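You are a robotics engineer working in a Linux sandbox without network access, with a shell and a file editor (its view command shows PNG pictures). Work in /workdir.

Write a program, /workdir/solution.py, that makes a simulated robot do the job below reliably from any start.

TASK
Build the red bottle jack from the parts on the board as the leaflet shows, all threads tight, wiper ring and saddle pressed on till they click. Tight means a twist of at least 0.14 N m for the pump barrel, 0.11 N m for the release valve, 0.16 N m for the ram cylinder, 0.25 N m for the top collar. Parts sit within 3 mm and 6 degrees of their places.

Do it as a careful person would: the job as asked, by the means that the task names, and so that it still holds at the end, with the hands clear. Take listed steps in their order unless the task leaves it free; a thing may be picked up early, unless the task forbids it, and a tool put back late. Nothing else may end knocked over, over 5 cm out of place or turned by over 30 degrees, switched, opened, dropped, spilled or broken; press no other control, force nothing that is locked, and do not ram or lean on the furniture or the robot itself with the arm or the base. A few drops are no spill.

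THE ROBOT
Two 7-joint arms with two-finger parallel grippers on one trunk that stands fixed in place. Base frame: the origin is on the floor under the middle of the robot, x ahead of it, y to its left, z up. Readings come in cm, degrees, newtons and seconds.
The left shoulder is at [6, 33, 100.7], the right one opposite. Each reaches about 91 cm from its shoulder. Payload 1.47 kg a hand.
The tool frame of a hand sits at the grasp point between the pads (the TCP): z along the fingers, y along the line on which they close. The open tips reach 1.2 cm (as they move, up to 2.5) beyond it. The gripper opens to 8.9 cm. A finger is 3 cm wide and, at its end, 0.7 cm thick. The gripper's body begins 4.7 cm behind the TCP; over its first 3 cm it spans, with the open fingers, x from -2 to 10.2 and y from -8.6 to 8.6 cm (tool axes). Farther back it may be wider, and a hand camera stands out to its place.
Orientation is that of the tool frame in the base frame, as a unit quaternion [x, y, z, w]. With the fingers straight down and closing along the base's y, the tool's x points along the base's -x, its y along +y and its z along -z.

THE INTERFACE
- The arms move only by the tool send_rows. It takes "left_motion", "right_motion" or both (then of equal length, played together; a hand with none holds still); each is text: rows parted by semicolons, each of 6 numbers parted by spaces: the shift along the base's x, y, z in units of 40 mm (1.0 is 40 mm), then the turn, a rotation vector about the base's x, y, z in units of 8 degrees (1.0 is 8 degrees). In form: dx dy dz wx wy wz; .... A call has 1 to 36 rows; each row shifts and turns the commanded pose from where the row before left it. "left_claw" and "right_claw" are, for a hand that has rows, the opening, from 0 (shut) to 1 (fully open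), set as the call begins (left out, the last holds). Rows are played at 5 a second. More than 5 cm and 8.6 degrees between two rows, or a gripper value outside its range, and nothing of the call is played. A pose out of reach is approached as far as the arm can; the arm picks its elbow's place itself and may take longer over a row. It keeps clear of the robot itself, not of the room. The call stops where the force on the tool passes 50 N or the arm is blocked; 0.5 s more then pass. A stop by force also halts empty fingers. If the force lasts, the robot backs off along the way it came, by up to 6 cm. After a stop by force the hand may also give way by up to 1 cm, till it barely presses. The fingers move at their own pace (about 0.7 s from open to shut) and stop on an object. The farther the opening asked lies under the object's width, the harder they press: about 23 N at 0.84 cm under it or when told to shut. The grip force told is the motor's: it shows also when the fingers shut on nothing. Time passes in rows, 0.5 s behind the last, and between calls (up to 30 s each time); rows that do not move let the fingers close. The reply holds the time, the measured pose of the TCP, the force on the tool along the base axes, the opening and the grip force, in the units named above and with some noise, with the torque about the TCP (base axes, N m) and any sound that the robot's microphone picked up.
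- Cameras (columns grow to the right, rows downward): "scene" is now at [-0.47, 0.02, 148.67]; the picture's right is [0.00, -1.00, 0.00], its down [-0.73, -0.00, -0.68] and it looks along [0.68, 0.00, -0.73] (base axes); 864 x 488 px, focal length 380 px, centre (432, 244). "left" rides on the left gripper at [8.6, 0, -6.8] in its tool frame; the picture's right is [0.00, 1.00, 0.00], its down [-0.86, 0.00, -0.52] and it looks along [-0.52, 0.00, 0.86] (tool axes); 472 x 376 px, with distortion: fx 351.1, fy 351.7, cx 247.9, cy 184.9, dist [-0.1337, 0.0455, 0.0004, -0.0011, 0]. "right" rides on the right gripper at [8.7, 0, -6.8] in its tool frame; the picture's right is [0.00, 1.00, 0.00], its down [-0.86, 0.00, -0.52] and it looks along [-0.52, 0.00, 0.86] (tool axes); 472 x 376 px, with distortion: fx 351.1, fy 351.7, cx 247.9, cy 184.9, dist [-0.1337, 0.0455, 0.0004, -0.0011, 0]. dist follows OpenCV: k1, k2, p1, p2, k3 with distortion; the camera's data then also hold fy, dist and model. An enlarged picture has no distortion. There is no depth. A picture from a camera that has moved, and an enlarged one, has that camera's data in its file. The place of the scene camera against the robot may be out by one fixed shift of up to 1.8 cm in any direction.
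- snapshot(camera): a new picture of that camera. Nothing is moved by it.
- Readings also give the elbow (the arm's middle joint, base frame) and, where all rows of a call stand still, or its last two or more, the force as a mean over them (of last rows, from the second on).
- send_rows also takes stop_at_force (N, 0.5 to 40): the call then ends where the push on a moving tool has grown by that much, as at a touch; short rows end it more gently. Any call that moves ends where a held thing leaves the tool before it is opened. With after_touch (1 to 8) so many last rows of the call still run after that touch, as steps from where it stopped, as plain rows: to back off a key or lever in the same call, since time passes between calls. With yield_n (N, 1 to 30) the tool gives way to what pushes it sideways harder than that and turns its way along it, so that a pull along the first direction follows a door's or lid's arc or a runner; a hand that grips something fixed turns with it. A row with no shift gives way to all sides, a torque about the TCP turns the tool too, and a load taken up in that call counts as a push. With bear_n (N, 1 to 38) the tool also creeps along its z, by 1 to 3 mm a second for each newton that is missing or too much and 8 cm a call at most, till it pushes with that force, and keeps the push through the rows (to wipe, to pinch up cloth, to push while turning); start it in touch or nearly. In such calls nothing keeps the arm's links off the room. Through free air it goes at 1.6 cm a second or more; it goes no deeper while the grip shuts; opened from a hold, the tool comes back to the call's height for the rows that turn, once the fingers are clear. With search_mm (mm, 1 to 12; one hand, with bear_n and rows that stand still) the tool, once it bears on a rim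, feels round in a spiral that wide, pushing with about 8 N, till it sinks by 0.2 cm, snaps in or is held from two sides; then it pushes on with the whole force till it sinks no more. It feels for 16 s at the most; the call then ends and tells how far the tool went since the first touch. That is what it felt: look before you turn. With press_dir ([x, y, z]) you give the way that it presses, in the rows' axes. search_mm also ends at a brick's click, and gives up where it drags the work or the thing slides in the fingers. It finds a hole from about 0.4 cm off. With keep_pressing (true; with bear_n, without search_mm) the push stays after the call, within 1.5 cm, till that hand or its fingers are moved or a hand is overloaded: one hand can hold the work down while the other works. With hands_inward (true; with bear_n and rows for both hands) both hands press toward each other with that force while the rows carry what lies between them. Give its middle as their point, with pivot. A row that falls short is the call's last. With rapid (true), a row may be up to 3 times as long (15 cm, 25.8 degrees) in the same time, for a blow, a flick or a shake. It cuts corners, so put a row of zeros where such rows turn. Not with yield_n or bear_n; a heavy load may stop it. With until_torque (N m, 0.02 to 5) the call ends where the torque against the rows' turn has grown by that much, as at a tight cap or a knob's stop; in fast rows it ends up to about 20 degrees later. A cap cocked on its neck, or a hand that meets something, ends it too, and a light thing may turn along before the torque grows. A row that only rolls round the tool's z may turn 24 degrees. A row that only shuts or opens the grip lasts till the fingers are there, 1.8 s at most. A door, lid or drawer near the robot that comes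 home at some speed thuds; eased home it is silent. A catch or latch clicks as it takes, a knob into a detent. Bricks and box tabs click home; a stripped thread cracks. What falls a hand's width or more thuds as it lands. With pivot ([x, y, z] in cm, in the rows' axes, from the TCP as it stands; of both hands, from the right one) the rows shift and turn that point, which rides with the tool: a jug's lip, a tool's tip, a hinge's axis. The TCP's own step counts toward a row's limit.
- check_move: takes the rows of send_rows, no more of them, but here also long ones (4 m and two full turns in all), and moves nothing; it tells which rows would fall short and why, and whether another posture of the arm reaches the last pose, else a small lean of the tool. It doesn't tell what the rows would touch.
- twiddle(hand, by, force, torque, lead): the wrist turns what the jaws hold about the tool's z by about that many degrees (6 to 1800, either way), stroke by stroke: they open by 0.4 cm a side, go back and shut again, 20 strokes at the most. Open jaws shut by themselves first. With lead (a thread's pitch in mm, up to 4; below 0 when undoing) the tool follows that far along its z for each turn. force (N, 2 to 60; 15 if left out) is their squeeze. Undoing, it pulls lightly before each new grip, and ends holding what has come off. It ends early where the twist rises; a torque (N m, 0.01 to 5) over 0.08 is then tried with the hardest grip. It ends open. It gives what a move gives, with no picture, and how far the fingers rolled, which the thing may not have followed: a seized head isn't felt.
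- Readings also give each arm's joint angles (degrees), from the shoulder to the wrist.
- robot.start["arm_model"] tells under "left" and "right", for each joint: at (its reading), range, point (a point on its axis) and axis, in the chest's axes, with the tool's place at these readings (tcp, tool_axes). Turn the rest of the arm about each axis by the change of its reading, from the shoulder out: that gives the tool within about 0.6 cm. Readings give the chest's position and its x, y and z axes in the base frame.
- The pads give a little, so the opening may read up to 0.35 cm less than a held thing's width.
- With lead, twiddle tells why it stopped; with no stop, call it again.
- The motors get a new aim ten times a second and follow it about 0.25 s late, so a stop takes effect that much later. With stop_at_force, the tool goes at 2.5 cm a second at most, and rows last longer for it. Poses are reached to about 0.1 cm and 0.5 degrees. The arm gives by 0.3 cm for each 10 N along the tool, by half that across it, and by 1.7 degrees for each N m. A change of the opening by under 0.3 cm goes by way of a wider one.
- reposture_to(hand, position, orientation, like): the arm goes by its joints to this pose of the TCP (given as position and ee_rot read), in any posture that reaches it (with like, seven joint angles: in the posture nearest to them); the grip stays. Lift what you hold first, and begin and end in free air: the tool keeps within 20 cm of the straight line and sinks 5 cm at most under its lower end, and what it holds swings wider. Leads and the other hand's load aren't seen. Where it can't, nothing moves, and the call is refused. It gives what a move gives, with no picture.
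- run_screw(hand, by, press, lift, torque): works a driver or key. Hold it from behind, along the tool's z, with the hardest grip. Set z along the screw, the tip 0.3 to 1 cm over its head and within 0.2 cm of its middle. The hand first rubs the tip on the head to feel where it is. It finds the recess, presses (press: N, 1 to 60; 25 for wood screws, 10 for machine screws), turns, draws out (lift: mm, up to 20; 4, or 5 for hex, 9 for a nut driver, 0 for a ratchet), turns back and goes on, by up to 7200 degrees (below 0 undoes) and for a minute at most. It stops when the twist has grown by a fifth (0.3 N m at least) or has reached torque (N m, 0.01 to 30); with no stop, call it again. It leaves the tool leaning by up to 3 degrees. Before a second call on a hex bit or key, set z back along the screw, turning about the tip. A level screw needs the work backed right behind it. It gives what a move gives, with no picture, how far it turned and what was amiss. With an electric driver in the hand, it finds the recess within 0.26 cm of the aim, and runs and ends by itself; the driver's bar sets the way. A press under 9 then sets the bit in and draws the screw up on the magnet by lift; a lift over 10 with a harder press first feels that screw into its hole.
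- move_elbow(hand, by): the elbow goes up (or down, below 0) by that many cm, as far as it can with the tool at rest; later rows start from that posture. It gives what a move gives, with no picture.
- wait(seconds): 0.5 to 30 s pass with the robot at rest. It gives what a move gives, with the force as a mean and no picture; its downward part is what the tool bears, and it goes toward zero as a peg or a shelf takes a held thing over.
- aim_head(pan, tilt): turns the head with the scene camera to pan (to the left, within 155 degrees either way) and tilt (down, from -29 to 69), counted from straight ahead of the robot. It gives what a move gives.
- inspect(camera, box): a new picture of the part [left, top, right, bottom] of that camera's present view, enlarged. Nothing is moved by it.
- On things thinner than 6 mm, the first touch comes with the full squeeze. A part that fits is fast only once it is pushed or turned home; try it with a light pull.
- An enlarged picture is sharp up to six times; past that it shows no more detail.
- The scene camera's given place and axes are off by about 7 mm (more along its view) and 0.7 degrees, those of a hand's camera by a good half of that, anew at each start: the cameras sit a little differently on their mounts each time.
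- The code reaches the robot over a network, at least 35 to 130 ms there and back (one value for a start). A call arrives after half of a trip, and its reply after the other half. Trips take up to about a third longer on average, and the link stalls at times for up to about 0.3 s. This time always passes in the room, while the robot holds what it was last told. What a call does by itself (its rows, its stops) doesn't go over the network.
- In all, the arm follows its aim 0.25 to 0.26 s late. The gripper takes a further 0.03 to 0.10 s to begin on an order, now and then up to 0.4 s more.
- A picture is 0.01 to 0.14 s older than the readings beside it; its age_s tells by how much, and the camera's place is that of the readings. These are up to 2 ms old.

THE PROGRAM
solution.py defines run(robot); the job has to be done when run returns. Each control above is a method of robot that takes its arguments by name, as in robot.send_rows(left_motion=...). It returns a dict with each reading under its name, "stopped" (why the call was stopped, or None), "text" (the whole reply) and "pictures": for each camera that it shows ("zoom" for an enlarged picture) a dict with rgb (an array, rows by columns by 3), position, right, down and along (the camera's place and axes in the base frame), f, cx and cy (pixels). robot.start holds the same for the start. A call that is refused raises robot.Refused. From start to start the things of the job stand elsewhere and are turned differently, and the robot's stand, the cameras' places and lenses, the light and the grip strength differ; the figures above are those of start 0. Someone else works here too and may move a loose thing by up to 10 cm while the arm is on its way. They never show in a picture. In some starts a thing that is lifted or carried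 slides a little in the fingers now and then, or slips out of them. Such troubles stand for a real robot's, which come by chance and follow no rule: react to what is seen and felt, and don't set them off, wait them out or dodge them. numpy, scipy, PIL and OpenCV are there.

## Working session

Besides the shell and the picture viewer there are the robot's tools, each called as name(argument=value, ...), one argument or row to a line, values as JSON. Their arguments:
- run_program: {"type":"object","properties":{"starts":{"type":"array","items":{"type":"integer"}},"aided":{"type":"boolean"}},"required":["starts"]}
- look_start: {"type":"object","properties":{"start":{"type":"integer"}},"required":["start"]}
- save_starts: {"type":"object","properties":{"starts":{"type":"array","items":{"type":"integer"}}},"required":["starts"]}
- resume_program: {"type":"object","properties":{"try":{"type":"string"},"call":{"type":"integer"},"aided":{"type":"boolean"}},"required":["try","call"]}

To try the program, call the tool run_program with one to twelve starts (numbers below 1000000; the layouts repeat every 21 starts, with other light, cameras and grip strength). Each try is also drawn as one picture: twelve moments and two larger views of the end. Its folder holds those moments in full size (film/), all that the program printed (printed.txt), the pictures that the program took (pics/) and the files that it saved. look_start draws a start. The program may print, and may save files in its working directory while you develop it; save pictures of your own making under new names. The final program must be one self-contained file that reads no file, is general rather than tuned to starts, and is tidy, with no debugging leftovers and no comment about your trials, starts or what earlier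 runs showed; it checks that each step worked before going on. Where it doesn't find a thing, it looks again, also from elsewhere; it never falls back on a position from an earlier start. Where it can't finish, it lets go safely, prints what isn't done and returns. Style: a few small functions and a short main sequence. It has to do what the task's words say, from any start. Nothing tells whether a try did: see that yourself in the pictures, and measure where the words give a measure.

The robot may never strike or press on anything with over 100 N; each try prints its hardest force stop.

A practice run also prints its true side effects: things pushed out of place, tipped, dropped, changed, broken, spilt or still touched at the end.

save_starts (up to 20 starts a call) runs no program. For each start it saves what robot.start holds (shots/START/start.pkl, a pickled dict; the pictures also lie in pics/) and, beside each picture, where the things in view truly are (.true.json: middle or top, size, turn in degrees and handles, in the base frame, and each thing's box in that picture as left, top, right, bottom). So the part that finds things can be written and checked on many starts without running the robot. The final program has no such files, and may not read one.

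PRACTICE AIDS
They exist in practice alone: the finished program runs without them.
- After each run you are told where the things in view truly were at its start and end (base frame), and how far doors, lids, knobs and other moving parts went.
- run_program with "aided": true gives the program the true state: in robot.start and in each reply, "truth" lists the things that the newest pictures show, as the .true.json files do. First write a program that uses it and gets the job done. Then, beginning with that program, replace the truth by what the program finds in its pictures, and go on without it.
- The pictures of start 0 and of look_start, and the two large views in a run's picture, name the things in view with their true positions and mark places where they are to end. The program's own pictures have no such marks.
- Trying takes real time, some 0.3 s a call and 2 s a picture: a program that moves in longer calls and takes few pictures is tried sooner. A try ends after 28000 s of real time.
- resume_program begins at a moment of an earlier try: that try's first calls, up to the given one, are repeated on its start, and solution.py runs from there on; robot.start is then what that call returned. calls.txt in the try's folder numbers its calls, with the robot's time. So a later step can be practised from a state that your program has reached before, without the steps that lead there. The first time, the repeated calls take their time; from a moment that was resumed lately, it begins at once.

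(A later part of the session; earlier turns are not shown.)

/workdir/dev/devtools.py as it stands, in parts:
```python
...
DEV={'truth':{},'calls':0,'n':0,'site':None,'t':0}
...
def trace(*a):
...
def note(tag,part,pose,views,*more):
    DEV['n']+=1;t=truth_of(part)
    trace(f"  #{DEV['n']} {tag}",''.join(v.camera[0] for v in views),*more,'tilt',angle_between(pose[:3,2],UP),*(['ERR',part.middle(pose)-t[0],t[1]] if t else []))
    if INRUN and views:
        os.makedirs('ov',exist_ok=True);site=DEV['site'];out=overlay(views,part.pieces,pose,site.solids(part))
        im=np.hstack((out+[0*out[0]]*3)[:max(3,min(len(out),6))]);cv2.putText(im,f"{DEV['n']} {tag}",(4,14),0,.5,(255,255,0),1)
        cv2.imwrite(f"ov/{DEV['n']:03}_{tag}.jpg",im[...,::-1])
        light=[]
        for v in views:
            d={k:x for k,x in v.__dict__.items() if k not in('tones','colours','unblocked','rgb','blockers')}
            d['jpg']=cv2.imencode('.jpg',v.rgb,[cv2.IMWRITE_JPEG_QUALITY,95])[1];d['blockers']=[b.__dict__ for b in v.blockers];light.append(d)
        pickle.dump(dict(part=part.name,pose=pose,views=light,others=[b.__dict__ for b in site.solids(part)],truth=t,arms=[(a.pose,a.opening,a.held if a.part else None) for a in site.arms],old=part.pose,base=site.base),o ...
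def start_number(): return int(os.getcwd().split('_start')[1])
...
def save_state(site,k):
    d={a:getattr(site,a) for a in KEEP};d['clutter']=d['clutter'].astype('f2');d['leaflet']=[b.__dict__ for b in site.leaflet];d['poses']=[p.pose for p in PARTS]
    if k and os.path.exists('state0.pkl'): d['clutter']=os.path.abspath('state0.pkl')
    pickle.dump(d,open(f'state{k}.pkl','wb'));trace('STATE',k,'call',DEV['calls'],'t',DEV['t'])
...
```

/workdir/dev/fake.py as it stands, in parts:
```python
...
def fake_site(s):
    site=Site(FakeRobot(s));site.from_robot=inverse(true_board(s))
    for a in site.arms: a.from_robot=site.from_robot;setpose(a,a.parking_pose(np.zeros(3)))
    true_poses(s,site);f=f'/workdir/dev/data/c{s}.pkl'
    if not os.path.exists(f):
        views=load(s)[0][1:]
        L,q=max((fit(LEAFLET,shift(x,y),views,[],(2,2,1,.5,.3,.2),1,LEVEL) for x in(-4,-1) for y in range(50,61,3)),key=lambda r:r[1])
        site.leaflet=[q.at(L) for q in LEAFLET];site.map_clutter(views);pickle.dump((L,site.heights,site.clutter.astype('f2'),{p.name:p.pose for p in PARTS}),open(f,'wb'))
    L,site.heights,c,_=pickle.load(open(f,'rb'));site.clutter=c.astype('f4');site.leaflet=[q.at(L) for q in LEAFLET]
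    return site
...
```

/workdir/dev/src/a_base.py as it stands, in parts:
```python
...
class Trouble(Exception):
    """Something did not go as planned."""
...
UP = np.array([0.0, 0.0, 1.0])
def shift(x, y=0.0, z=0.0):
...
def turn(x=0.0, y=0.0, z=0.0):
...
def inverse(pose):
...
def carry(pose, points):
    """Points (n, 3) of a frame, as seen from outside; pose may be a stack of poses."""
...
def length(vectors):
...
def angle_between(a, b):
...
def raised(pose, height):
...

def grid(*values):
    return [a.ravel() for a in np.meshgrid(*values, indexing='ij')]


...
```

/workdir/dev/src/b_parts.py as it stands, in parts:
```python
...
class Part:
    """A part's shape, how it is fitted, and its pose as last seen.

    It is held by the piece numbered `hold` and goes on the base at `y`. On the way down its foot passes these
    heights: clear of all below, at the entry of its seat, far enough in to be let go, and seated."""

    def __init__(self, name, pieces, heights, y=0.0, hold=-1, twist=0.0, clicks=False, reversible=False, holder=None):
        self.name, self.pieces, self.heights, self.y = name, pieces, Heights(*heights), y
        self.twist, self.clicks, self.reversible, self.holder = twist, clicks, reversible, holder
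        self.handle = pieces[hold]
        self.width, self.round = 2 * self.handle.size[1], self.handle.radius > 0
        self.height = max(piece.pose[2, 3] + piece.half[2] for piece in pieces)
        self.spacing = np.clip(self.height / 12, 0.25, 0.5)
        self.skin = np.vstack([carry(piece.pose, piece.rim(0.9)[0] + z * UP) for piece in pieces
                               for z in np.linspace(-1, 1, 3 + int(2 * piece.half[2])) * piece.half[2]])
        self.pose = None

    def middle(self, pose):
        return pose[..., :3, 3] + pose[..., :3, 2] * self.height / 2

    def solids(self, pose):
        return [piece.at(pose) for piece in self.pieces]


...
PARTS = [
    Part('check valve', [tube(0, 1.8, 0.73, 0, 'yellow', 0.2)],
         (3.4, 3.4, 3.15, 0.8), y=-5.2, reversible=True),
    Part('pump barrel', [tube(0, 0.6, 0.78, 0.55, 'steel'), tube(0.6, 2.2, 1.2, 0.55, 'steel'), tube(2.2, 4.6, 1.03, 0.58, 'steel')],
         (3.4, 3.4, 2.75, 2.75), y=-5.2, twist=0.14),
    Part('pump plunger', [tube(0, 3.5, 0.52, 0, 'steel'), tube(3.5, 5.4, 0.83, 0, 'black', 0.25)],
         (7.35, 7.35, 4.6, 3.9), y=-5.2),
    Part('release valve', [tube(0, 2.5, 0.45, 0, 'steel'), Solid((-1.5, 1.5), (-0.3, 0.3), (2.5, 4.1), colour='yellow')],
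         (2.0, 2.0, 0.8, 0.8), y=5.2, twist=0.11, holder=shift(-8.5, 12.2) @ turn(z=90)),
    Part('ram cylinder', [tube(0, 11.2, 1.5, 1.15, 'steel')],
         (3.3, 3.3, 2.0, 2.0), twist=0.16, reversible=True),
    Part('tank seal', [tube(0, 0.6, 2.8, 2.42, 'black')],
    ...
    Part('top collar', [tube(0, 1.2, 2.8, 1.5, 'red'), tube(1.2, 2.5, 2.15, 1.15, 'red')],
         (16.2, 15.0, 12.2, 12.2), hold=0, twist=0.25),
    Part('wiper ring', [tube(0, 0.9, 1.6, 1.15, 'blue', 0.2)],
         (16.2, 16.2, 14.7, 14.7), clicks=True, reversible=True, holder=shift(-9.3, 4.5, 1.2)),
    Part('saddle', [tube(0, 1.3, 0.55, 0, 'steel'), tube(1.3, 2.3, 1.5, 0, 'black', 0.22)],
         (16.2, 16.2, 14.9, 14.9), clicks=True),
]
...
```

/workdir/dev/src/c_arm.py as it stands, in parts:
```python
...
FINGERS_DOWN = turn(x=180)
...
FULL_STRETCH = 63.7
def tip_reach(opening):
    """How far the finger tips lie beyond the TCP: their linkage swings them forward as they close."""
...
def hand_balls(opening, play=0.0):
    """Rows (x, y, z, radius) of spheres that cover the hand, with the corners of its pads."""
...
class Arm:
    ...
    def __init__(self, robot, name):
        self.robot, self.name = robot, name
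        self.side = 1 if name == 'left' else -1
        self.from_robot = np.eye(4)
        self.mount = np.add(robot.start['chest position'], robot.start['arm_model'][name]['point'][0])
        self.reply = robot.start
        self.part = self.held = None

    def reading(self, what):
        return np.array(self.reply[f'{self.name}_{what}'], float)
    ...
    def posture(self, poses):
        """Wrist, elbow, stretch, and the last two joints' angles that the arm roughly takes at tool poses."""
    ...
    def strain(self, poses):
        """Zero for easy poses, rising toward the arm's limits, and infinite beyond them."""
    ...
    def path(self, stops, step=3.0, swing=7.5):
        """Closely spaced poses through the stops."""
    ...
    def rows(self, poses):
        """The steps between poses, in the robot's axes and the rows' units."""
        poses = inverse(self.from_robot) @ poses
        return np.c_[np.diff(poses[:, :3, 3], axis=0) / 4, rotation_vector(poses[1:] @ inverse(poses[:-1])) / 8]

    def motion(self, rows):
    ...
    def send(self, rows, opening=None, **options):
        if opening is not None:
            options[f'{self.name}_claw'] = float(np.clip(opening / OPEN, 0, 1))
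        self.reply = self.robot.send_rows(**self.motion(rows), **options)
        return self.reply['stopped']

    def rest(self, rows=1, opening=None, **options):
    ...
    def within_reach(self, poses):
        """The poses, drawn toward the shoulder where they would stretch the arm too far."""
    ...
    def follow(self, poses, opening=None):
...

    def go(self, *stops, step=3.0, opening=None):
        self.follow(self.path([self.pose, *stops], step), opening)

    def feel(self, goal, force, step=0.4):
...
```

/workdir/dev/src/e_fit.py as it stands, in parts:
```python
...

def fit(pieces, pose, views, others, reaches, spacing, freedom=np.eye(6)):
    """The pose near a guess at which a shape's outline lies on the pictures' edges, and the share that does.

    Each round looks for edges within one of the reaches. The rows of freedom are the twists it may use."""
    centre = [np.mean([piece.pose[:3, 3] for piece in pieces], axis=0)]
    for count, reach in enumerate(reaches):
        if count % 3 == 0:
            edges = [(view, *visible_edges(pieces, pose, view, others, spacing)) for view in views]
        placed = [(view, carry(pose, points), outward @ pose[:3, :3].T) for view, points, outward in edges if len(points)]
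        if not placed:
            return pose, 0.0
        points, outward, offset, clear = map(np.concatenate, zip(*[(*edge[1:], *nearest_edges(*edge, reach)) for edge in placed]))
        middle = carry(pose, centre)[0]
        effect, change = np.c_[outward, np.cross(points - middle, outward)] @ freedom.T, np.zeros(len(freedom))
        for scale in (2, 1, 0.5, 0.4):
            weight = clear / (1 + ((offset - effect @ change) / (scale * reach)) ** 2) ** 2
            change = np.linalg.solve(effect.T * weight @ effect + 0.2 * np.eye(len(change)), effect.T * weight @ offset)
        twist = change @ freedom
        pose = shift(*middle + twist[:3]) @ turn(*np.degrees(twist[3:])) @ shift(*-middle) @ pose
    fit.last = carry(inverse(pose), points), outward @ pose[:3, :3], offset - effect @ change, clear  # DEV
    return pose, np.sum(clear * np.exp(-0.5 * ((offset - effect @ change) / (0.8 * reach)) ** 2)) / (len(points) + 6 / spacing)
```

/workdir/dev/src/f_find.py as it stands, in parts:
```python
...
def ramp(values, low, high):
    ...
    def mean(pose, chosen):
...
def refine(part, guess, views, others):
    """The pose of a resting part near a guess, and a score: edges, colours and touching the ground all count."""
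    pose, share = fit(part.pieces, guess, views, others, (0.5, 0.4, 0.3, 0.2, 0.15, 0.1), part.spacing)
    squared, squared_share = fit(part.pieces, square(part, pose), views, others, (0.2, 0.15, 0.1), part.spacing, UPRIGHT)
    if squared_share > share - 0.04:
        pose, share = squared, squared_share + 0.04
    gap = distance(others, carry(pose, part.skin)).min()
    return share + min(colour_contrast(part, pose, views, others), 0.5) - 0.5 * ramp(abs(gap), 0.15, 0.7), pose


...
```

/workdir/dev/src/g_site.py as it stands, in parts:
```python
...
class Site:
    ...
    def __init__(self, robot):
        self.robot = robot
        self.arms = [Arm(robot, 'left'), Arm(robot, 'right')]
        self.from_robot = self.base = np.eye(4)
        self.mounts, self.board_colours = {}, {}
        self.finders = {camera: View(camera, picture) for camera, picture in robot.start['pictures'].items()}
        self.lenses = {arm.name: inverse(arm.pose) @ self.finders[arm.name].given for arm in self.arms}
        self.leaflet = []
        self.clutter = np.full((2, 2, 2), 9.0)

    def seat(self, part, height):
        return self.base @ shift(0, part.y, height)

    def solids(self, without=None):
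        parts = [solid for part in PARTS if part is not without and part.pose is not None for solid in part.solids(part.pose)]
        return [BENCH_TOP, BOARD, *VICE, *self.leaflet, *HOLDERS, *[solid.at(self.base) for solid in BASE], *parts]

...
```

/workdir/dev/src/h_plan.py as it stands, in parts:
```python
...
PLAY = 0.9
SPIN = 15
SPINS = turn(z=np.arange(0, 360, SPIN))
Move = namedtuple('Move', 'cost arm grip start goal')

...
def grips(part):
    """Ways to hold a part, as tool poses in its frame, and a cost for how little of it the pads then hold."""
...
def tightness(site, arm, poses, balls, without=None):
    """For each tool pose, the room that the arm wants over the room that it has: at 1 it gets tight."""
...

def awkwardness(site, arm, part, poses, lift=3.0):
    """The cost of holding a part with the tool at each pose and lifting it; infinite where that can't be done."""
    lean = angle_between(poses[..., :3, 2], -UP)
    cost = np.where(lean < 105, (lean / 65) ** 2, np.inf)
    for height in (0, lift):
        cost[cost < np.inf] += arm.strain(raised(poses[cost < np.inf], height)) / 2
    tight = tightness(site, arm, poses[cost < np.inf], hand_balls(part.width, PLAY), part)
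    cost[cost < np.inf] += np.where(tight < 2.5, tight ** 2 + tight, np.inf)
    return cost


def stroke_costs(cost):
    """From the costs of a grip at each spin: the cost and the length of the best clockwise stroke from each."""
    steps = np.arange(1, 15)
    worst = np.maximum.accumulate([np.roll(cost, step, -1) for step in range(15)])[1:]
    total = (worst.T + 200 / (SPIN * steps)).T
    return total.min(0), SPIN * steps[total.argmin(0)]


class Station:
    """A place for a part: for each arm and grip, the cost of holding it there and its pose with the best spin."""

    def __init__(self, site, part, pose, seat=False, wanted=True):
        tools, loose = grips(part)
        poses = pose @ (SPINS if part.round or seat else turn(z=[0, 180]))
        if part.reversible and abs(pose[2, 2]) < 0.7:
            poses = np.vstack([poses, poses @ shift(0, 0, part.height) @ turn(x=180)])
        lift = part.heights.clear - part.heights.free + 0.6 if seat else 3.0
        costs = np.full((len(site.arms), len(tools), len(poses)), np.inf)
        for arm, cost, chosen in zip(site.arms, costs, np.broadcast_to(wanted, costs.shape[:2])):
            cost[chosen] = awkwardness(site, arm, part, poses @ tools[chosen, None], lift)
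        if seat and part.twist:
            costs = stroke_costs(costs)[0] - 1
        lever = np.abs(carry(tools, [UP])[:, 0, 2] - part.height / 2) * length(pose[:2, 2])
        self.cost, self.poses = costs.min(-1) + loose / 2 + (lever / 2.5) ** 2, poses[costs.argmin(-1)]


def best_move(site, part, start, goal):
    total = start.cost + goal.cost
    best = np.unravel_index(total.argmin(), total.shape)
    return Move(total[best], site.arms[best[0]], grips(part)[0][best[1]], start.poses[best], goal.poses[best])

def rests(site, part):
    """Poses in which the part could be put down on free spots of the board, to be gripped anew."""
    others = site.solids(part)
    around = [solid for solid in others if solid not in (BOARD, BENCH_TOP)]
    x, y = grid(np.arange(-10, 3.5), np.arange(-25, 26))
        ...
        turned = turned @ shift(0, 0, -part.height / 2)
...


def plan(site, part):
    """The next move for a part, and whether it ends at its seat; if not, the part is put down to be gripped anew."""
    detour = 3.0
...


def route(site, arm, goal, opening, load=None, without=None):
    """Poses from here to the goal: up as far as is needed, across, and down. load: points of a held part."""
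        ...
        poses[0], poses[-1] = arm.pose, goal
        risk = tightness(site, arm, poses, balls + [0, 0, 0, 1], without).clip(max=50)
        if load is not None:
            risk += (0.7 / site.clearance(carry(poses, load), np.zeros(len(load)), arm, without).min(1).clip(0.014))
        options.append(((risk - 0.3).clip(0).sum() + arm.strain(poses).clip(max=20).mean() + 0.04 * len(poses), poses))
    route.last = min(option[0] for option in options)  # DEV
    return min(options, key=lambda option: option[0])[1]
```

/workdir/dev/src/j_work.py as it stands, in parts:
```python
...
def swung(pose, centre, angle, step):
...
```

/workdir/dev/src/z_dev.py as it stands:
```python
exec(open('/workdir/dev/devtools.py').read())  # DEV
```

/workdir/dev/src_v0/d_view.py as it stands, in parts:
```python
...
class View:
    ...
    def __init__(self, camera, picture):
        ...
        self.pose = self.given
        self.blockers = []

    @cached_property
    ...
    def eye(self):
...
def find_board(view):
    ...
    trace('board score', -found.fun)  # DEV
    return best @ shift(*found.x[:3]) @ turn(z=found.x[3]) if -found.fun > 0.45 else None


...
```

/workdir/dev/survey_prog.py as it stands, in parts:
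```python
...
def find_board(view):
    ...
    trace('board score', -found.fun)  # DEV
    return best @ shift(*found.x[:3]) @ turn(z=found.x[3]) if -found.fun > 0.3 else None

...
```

View /tmp/m.png

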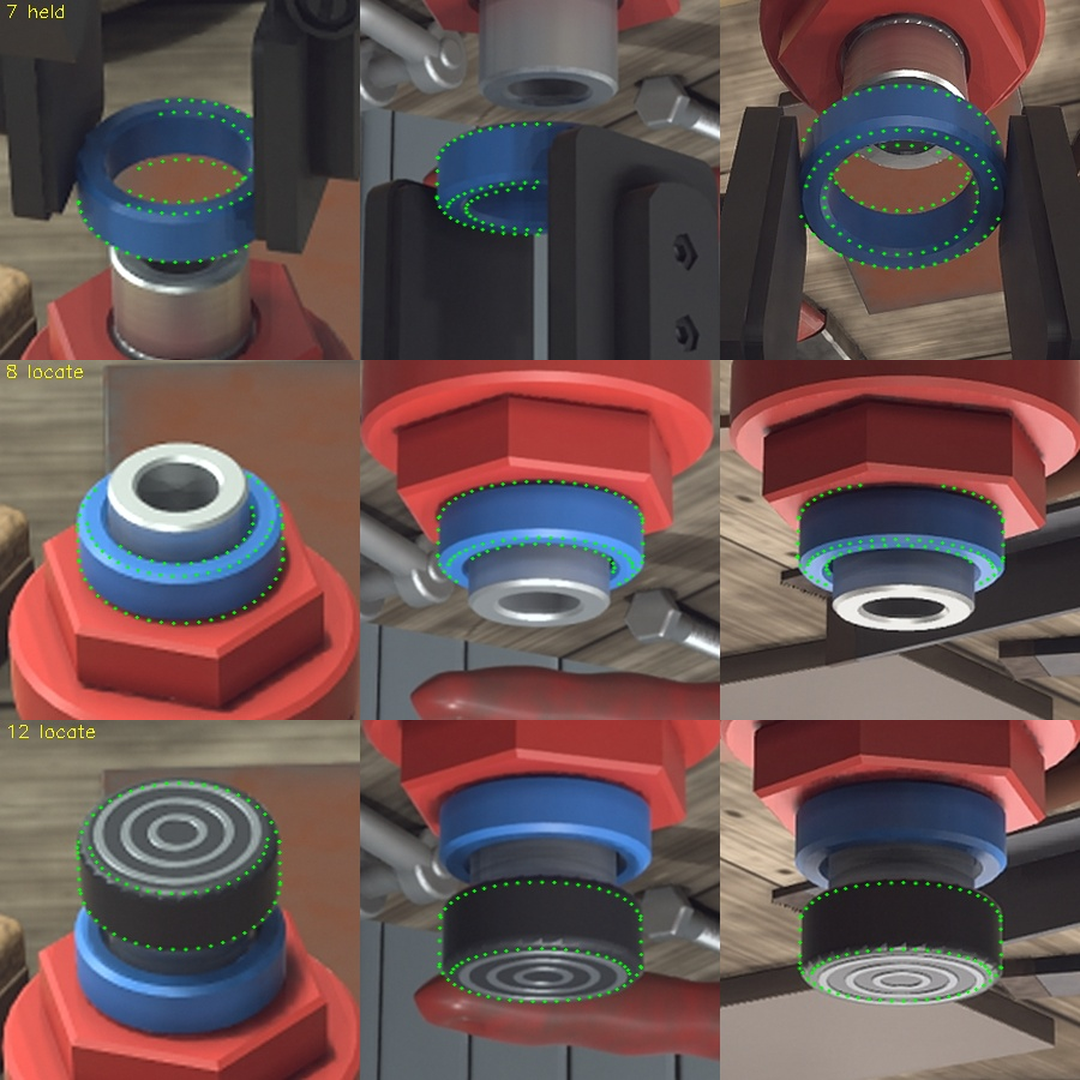

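```bash
cd /workdir/dev
python - <<'E'
s=open('src/b_parts.py').read()
for a,b in [("(3.4, 3.4, 3.15, 0.8)","(3.4, 3.4, 3.25, 0.8)"),("(3.4, 3.4, 2.75, 2.75)","(3.4, 3.4, 3.24, 2.78)"),("(7.35, 7.35, 4.6, 3.9)","(7.4, 7.4, 5.5, 3.8)"),("(2.0, 2.0, 0.8, 0.8)","(2.0, 2.0, 1.28, 0.83)"),("(3.3, 3.3, 2.0, 2.0)","(3.3, 3.3, 2.46, 2.0)"),("(16.2, 15.0, 12.2, 12.2)","(16.25, 15.2, 12.7, 12.18)"),("(16.2, 16.2, 14.7, 14.7)","(16.25, 16.25, 14.68, 14.68)"),("(16.2, 16.2, 14.9, 14.9)","(16.25, 16.25, 15.0, 15.0)"),("        self.pose = None\n",""),("A part's shape, how it is fitted, and its pose as last seen.","A part's shape, and how it is fitted."),("far enough in to be let go, and seated","far enough in to be let go or screwed, and seated")]:
    assert a in s,a
    s=s.replace(a,b)
open('src/b_parts.py','w').write(s)

s=open('src/a_base.py').read()
s=s.replace('''def grid(''','''def swung(pose, centre, angle):
    """The pose turned about the vertical through a point."""
    return shift(*centre) @ turn(z=angle) @ shift(*-centre) @ pose


def best(matches):
    """Of (score, thing) pairs, the one with the highest score."""
    return max(matches, key=lambda match: match[0])


def grid(''')
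open('src/a_base.py','w').write(s)

s=open('src/e_fit.py').read()
s=s.replace('''spacing, freedom=np.eye(6)):
    """The pose near a guess at which a shape's outline lies on the pictures' edges, and the share that does.

    Each round looks for edges within one of the reaches. The rows of freedom are the twists it may use."""''','''spacing, freedom=np.eye(6), doubt=6.0):
    """Move a shape from a guess till its outline lies on the pictures' edges; gives (the share that does, the pose).

    Each round looks for edges within one of the reaches. The rows of freedom are the twists it may use.
    The share counts a length `doubt` of outline as missed, so that a glimpse proves little."""''')
s=s.replace("return pose, 0.0","return 0.0, pose").replace("return pose, np.sum(clear * np.exp(-0.5 * ((offset - effect @ change) / (0.8 * reach)) ** 2)) / (len(points) + 6 / spacing)","return np.sum(clear * np.exp(-0.5 * ((offset - effect @ change) / (0.8 * reach)) ** 2)) / (len(points) + doubt / spacing), pose")
open('src/e_fit.py','w').write(s)
s=open('src/f_find.py').read()
s=s.replace("pose, share = fit(","share, pose = fit(").replace("squared, squared_share = fit(","squared_share, squared = fit(")
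open('src/f_find.py','w').write(s)
s=open('src/d_view.py').read()
s=s.replace("-found.fun > 0.45","-found.fun > 0.3").replace('''        self.blockers = []
''','''        self.blockers, self.board_colour = [], None
''')
open('src/d_view.py','w').write(s)

s=open('src/c_arm.py').read()
s=s.replace('''        self.part = self.held = None
''','''        self.part = self.held = None
        self.sounds = []
''')
s=s.replace('''        return self.reply['stopped']
''','''        self.sounds += [word for line in self.reply['text'].splitlines() if line.startswith('heard')
                        for word in line.replace(',', ' ').split()[1:]]
        return self.reply['stopped']
''')
s=s.replace('''rows' units."""
''','''rows' units."""
        if self.posture(poses[1:])[2].max() > FULL_STRETCH + 0.6:
            raise Trouble(f'the {self.name} arm would have to stretch too far')
''')
s=s.replace('''    def go(self, *stops, step=3.0, opening=None):
        self.follow(self.path([self.pose, *stops], step), opening)
''','''    def go(self, *stops, step=3.0):
        poses = self.within_reach(self.path([self.pose, *stops], step))
        self.follow(np.vstack([[self.pose], poses[1:]]))
        if length((poses[-1] - self.pose)[:3, 3]) > 0.4:
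            self.follow(self.path([self.pose, poses[-1]]))
''')
open('src/c_arm.py','w').write(s)

s=open('src/g_site.py').read()
s=s.replace('''        self.leaflet = []
''','''        self.leaflet, self.poses, self.fitted, self.shunned = [], {}, [], []
''')
s=s.replace('''        return self.base @ shift(0, part.y, height)
''','''        """A part's pose over its seat. A wing that is put in like this ends up along the base when it is tight."""
        return self.base @ shift(0, part.y, height) @ turn(z=86)

    def at_seat(self, part, pose):
        offset = (pose - self.seat(part, part.heights.entry))[:3, 3]
        return length(offset[:2]) < 0.3 and offset[2] < 0.05 and angle_between(pose[:3, 2], UP) < 5
''')
s=s.replace("for part in PARTS if part is not without and part.pose is not None for solid in part.solids(part.pose)]","for part, pose in self.poses.items() if part is not without for solid in part.solids(pose)]")
open('src/g_site.py','w').write(s)

s=open('src/h_plan.py').read()
s=s.replace("Move = namedtuple('Move', 'cost arm grip start goal')","DETOUR = 3.0\nMove = namedtuple('Move', 'cost part arm grip start goal final')")
a=s.index('def awkwardness');b=s.index('def rests')
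s=s[:a]+'''def awkwardness(site, arm, part, poses, lift=3.0):
    """The cost of holding a part with the tool at each pose and lifting it; infinite where that can't be done."""
    lean = angle_between(poses[..., :3, 2], -UP)
    cost = np.where(lean < 105, (lean / 65) ** 2, np.inf)
    for height in (0, lift):
        cost[cost < np.inf] += arm.strain(raised(poses[cost < np.inf], height)) / 2
    tight = tightness(site, arm, poses[cost < np.inf], hand_balls(part.width, PLAY), part)
    cost[cost < np.inf] += np.where(tight < 2.5, tight ** 2 + tight, np.inf)
    for failed in site.shunned:
        cost += 3 * (np.abs((poses - failed) * [1, 1, 1, 0.15]).max((-1, -2)) < 0.45)
    return cost


def best_strokes(part, cost):
    """From a grip's cost at each spin: the cost of the best stroke through each, and how far it goes on and back."""
    on, back = (np.maximum.accumulate([np.roll(cost, way * step, -1) for step in range(15)]) for way in (1, -1))
    spans = [(a, b) for a in range(2, 15) for b in range(15 - a) if part.round or (a + b) * SPIN == 180]
    total = np.array([1.5 * np.maximum(on[a], back[b]) + 13 / (a + b) + 3 / a - 1.2 for a, b in spans])
    return total.min(0), SPIN * np.array(spans)[total.argmin(0)]


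class Station:
    """A place for a part: for each arm and grip, the cost of holding it there and its pose with the best spin."""

    def __init__(self, site, part, pose, seat=False, wanted=True):
        self.site, self.part, self.seat = site, part, seat
        tools, loose = grips(part)
        poses = pose @ SPINS
        if part.reversible and abs(pose[2, 2]) < 0.7:
            poses = np.vstack([poses, part.reversed(poses)])
        lift = part.heights.clear + 0.6 - pose[2, 3] if seat else 3.0
        costs = np.full((len(site.arms), len(tools), len(poses)), np.inf)
        for arm, cost, chosen in zip(site.arms, costs, np.broadcast_to(wanted, costs.shape[:2])):
            cost[chosen] = awkwardness(site, arm, part, poses @ tools[chosen, None], lift)
        if seat and part.twist:
            costs = best_strokes(part, costs)[0]
        if not part.round:
            costs[..., np.arange(0, 360, SPIN) % 180 > 0] = np.inf
        lever = np.abs(carry(tools, [UP])[:, 0, 2] - part.height / 2) * length(pose[:2, 2])
        self.cost, self.poses = costs.min(-1) + loose / 2 + (lever / 2.5) ** 2, poses[costs.argmin(-1)]

    def move_to(self, goal):
        total = self.cost + goal.cost
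        arm, grip = np.unravel_index(total.argmin(), total.shape)
        return Move(total[arm, grip], self.part, self.site.arms[arm], grips(self.part)[0][grip],
                    self.poses[arm, grip], goal.poses[arm, grip], goal.seat)


'''+s[b:]
a=s.index('def plan');b=s.index('def route')
s=s[:a]+'''def way_to_seat(site, part):
    """The cheapest way to bring a part to its seat, with up to two new grips, as (-cost, its first move)."""
    pose = site.poses[part]
    if site.at_seat(part, pose):
        start = seat = Station(site, part, pose, seat=True)
    else:
        start = Station(site, part, pose)
        seat = Station(site, part, site.seat(part, part.heights.seated if part.twist else part.heights.free), seat=True)
    direct = start.move_to(seat)
    options = [(-direct.cost, direct)]
    if direct.cost > start.cost.min() + seat.cost.min() + DETOUR + 1:
        wanted = (start.cost < np.inf) | (seat.cost < np.inf)
        stations = [Station(site, part, rest, wanted=wanted) for rest in rests(site, part)]
        last = [DETOUR + station.move_to(seat).cost for station in stations]
        for station, at_once in zip(stations, last):
            move = start.move_to(station)
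            later = min(DETOUR + station.move_to(other).cost + cost for other, cost in zip(stations, last))
            options.append((-move.cost - min(at_once, later), move))
    way_to_seat.last = start.cost.min(), seat.cost.min(), direct.cost  # DEV
    return best(options)


def plan(site, part):
    """The next move toward fitting a part; where another loose part is in the way, that is first set aside."""
    options = [way_to_seat(site, part)]
    plan.last = way_to_seat.last  # DEV
    busy = np.array([part.middle(site.poses[part]), site.seat(part, 0)[:3, 3]])
    for other, pose in site.poses.items():
        if options[0][0] < -16 and other not in (part, *site.fitted) and length(busy - pose[:3, 3]).min() < 16:
            cleared = copy.copy(site)
            cleared.poses = {kept: site.poses[kept] for kept in site.poses if kept is not other}
            score, start = way_to_seat(cleared, part)[0], Station(site, other, pose)
            for rest in rests(site, other):
                if rest[2, 2] > 0.9 and length(busy - rest[:3, 3]).min() > 13:
                    move = start.move_to(Station(site, other, rest))
                    options.append((score - move.cost - DETOUR, move))
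    score, move = best(options)
    if score == -np.inf:
        raise Trouble(f'there is no room to take the {part.name} and fit it')
    return move


'''+s[b:]
s=s.replace('''        options.append(((risk - 0.3).clip(0).sum() + arm.strain(poses).clip(max=20).mean() + 0.04 * len(poses), poses))
    route.last = min(option[0] for option in options)  # DEV
    return min(options, key=lambda option: option[0])[1]''','''        options.append((-(risk - 0.3).clip(0).sum() - arm.strain(poses).clip(max=20).mean() - 0.04 * len(poses), poses))
    if best(options)[0] < -12: trace('  ROUTE', best(options)[0])  # DEV
    return best(options)[1]''').replace("load=None, without=None):","load=None):").replace("balls + [0, 0, 0, 1], without)","balls + [0, 0, 0, 1])").replace("arm, without).min(1).clip(0.014))","arm, None).min(1).clip(0.014))")
open('src/h_plan.py','w').write(s)
s=open('src/b_parts.py').read()
s=s.replace('''    def solids(self, pose):''','''    def reversed(self, pose):
        return pose @ shift(0, 0, self.height) @ turn(x=180)

    def solids(self, pose):''')
open('src/b_parts.py','w').write(s)

for f in('fake.py','plantest.py','devtools.py'):
    s=open(f).read()
    s=s.replace("[p.pose for p in PARTS]","[site.poses.get(p) for p in PARTS]").replace("{p.name:p.pose for p in PARTS}","None").replace("p.pose=","site.poses[p]=").replace("old=part.pose","old=site.poses.get(part)").replace("L,q=max(","q,L=best(").replace(",key=lambda r:r[1])",")")
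    open(f,'w').write(s)
E
cat > plantest.py <<'E'
from fake import *
AB=dict(zip([p.name for p in PARTS],'chk bar plu rel cyl sea tan ram col wip sad'.split()))
for s in map(int,sys.argv[1:]):
    site=fake_site(s);t0=time.time();line=f'{s:2}'
    for p in PARTS:
        line+=f' |{AB[p.name]}'
        for k in range(5):
            try: m=plan(site,p)
            except Trouble: line+=' XX(%.1f %.1f)'%plan.last[:2];break
            pitch=int(round(np.degrees(np.arctan2(-m.grip[0,2],-m.grip[2,2]))))
            line+=f' {"" if m.part is p else AB[m.part.name].upper()}{m.arm.name[0]}{pitch}:{m.cost:.1f}'+('(%.1f %.1f)'%plan.last[:2] if m.cost>8 else '')
            site.poses[m.part]=m.goal
            if m.final:break
        site.poses[p]=site.seat(p,p.heights.seated);site.fitted.append(p)
    print(line,round(time.time()-t0),flush=True)
E
cat > t.py <<'E'
from fake import *
import off
site=fake_site(13);p=PARTS[0];tip=tip_reach(p.width)
rng=np.random.default_rng(0);N=5000
pitch=rng.uniform(15,100,N);side=rng.choice([-1,1],N);px=rng.uniform(-1.4,1.4,N);d=rng.uniform(.1,.7,N);dep=rng.uniform(.2,1.5,N)
poses=shift(0,0,1.8-dep)@turn(y=side*pitch)@FINGERS_DOWN@shift(-side*px,0,d-tip)
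x,_,z=np.moveaxis(carry(inverse(poses),np.linspace(0.2,1.6,41)[:,None]*UP),-1,0)
held=1.4*ramp(np.minimum(1.5-abs(x),2-abs(z-tip+2)),0,.4).mean(1)
off.grips=lambda part:(poses,0.8/(held+1e-9))
lying=Station(site,p,shift(-5,-20,.73)@turn(z=180)@turn(y=90)@shift(0,0,-.9));seat=Station(site,p,site.seat(p,3.25),seat=True);up=Station(site,p,shift(-5,-20))
for name,g in(('seat',seat),('up',up)):
  tot=(lying.cost+g.cost).min(0)
  for a in range(-100,100,15):
    m=np.flatnonzero((side*pitch>=a)&(side*pitch<a+15))
    if len(m) and tot[m].min()<99:
        i=m[tot[m].argmin()];print(name,round(side[i]*pitch[i]),np.array([tot[i],lying.cost[:,i].min(),g.cost[:,i].min(),held[i],px[i],d[i],dep[i]]))
E
export OMP_NUM_THREADS=1; python t.py
```

```text
seat -86 [5.36 1.93 3.43 0.51 0.77 0.21 0.6 ]
seat -84 [5.83 2.35 3.48 0.43 1.33 0.11 1.16]
seat -43 [ 8.5   3.69  4.8   0.2  -1.11  0.14  0.51]
seat -39 [11.49  8.03  3.45  0.2  -1.16  0.24  0.36]
seat 18 [14.6   8.74  5.86  0.08 -1.37  0.11  0.58]
seat 34 [ 7.88  4.69  3.19  0.35 -1.34  0.58  0.21]
seat 39 [ 8.26  4.01  4.25  0.19 -1.34  0.33  0.38]
up -86 [10.69  2.88  7.81  0.33  0.91  0.27  0.23]
up -82 [8.2  4.19 4.01 0.4  0.94 0.24 0.43]
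up 18 [15.23  8.74  6.38  0.08 -1.37  0.11  0.58]
up 21 [14.63  9.    5.46  0.11 -1.35  0.21  0.39]
```

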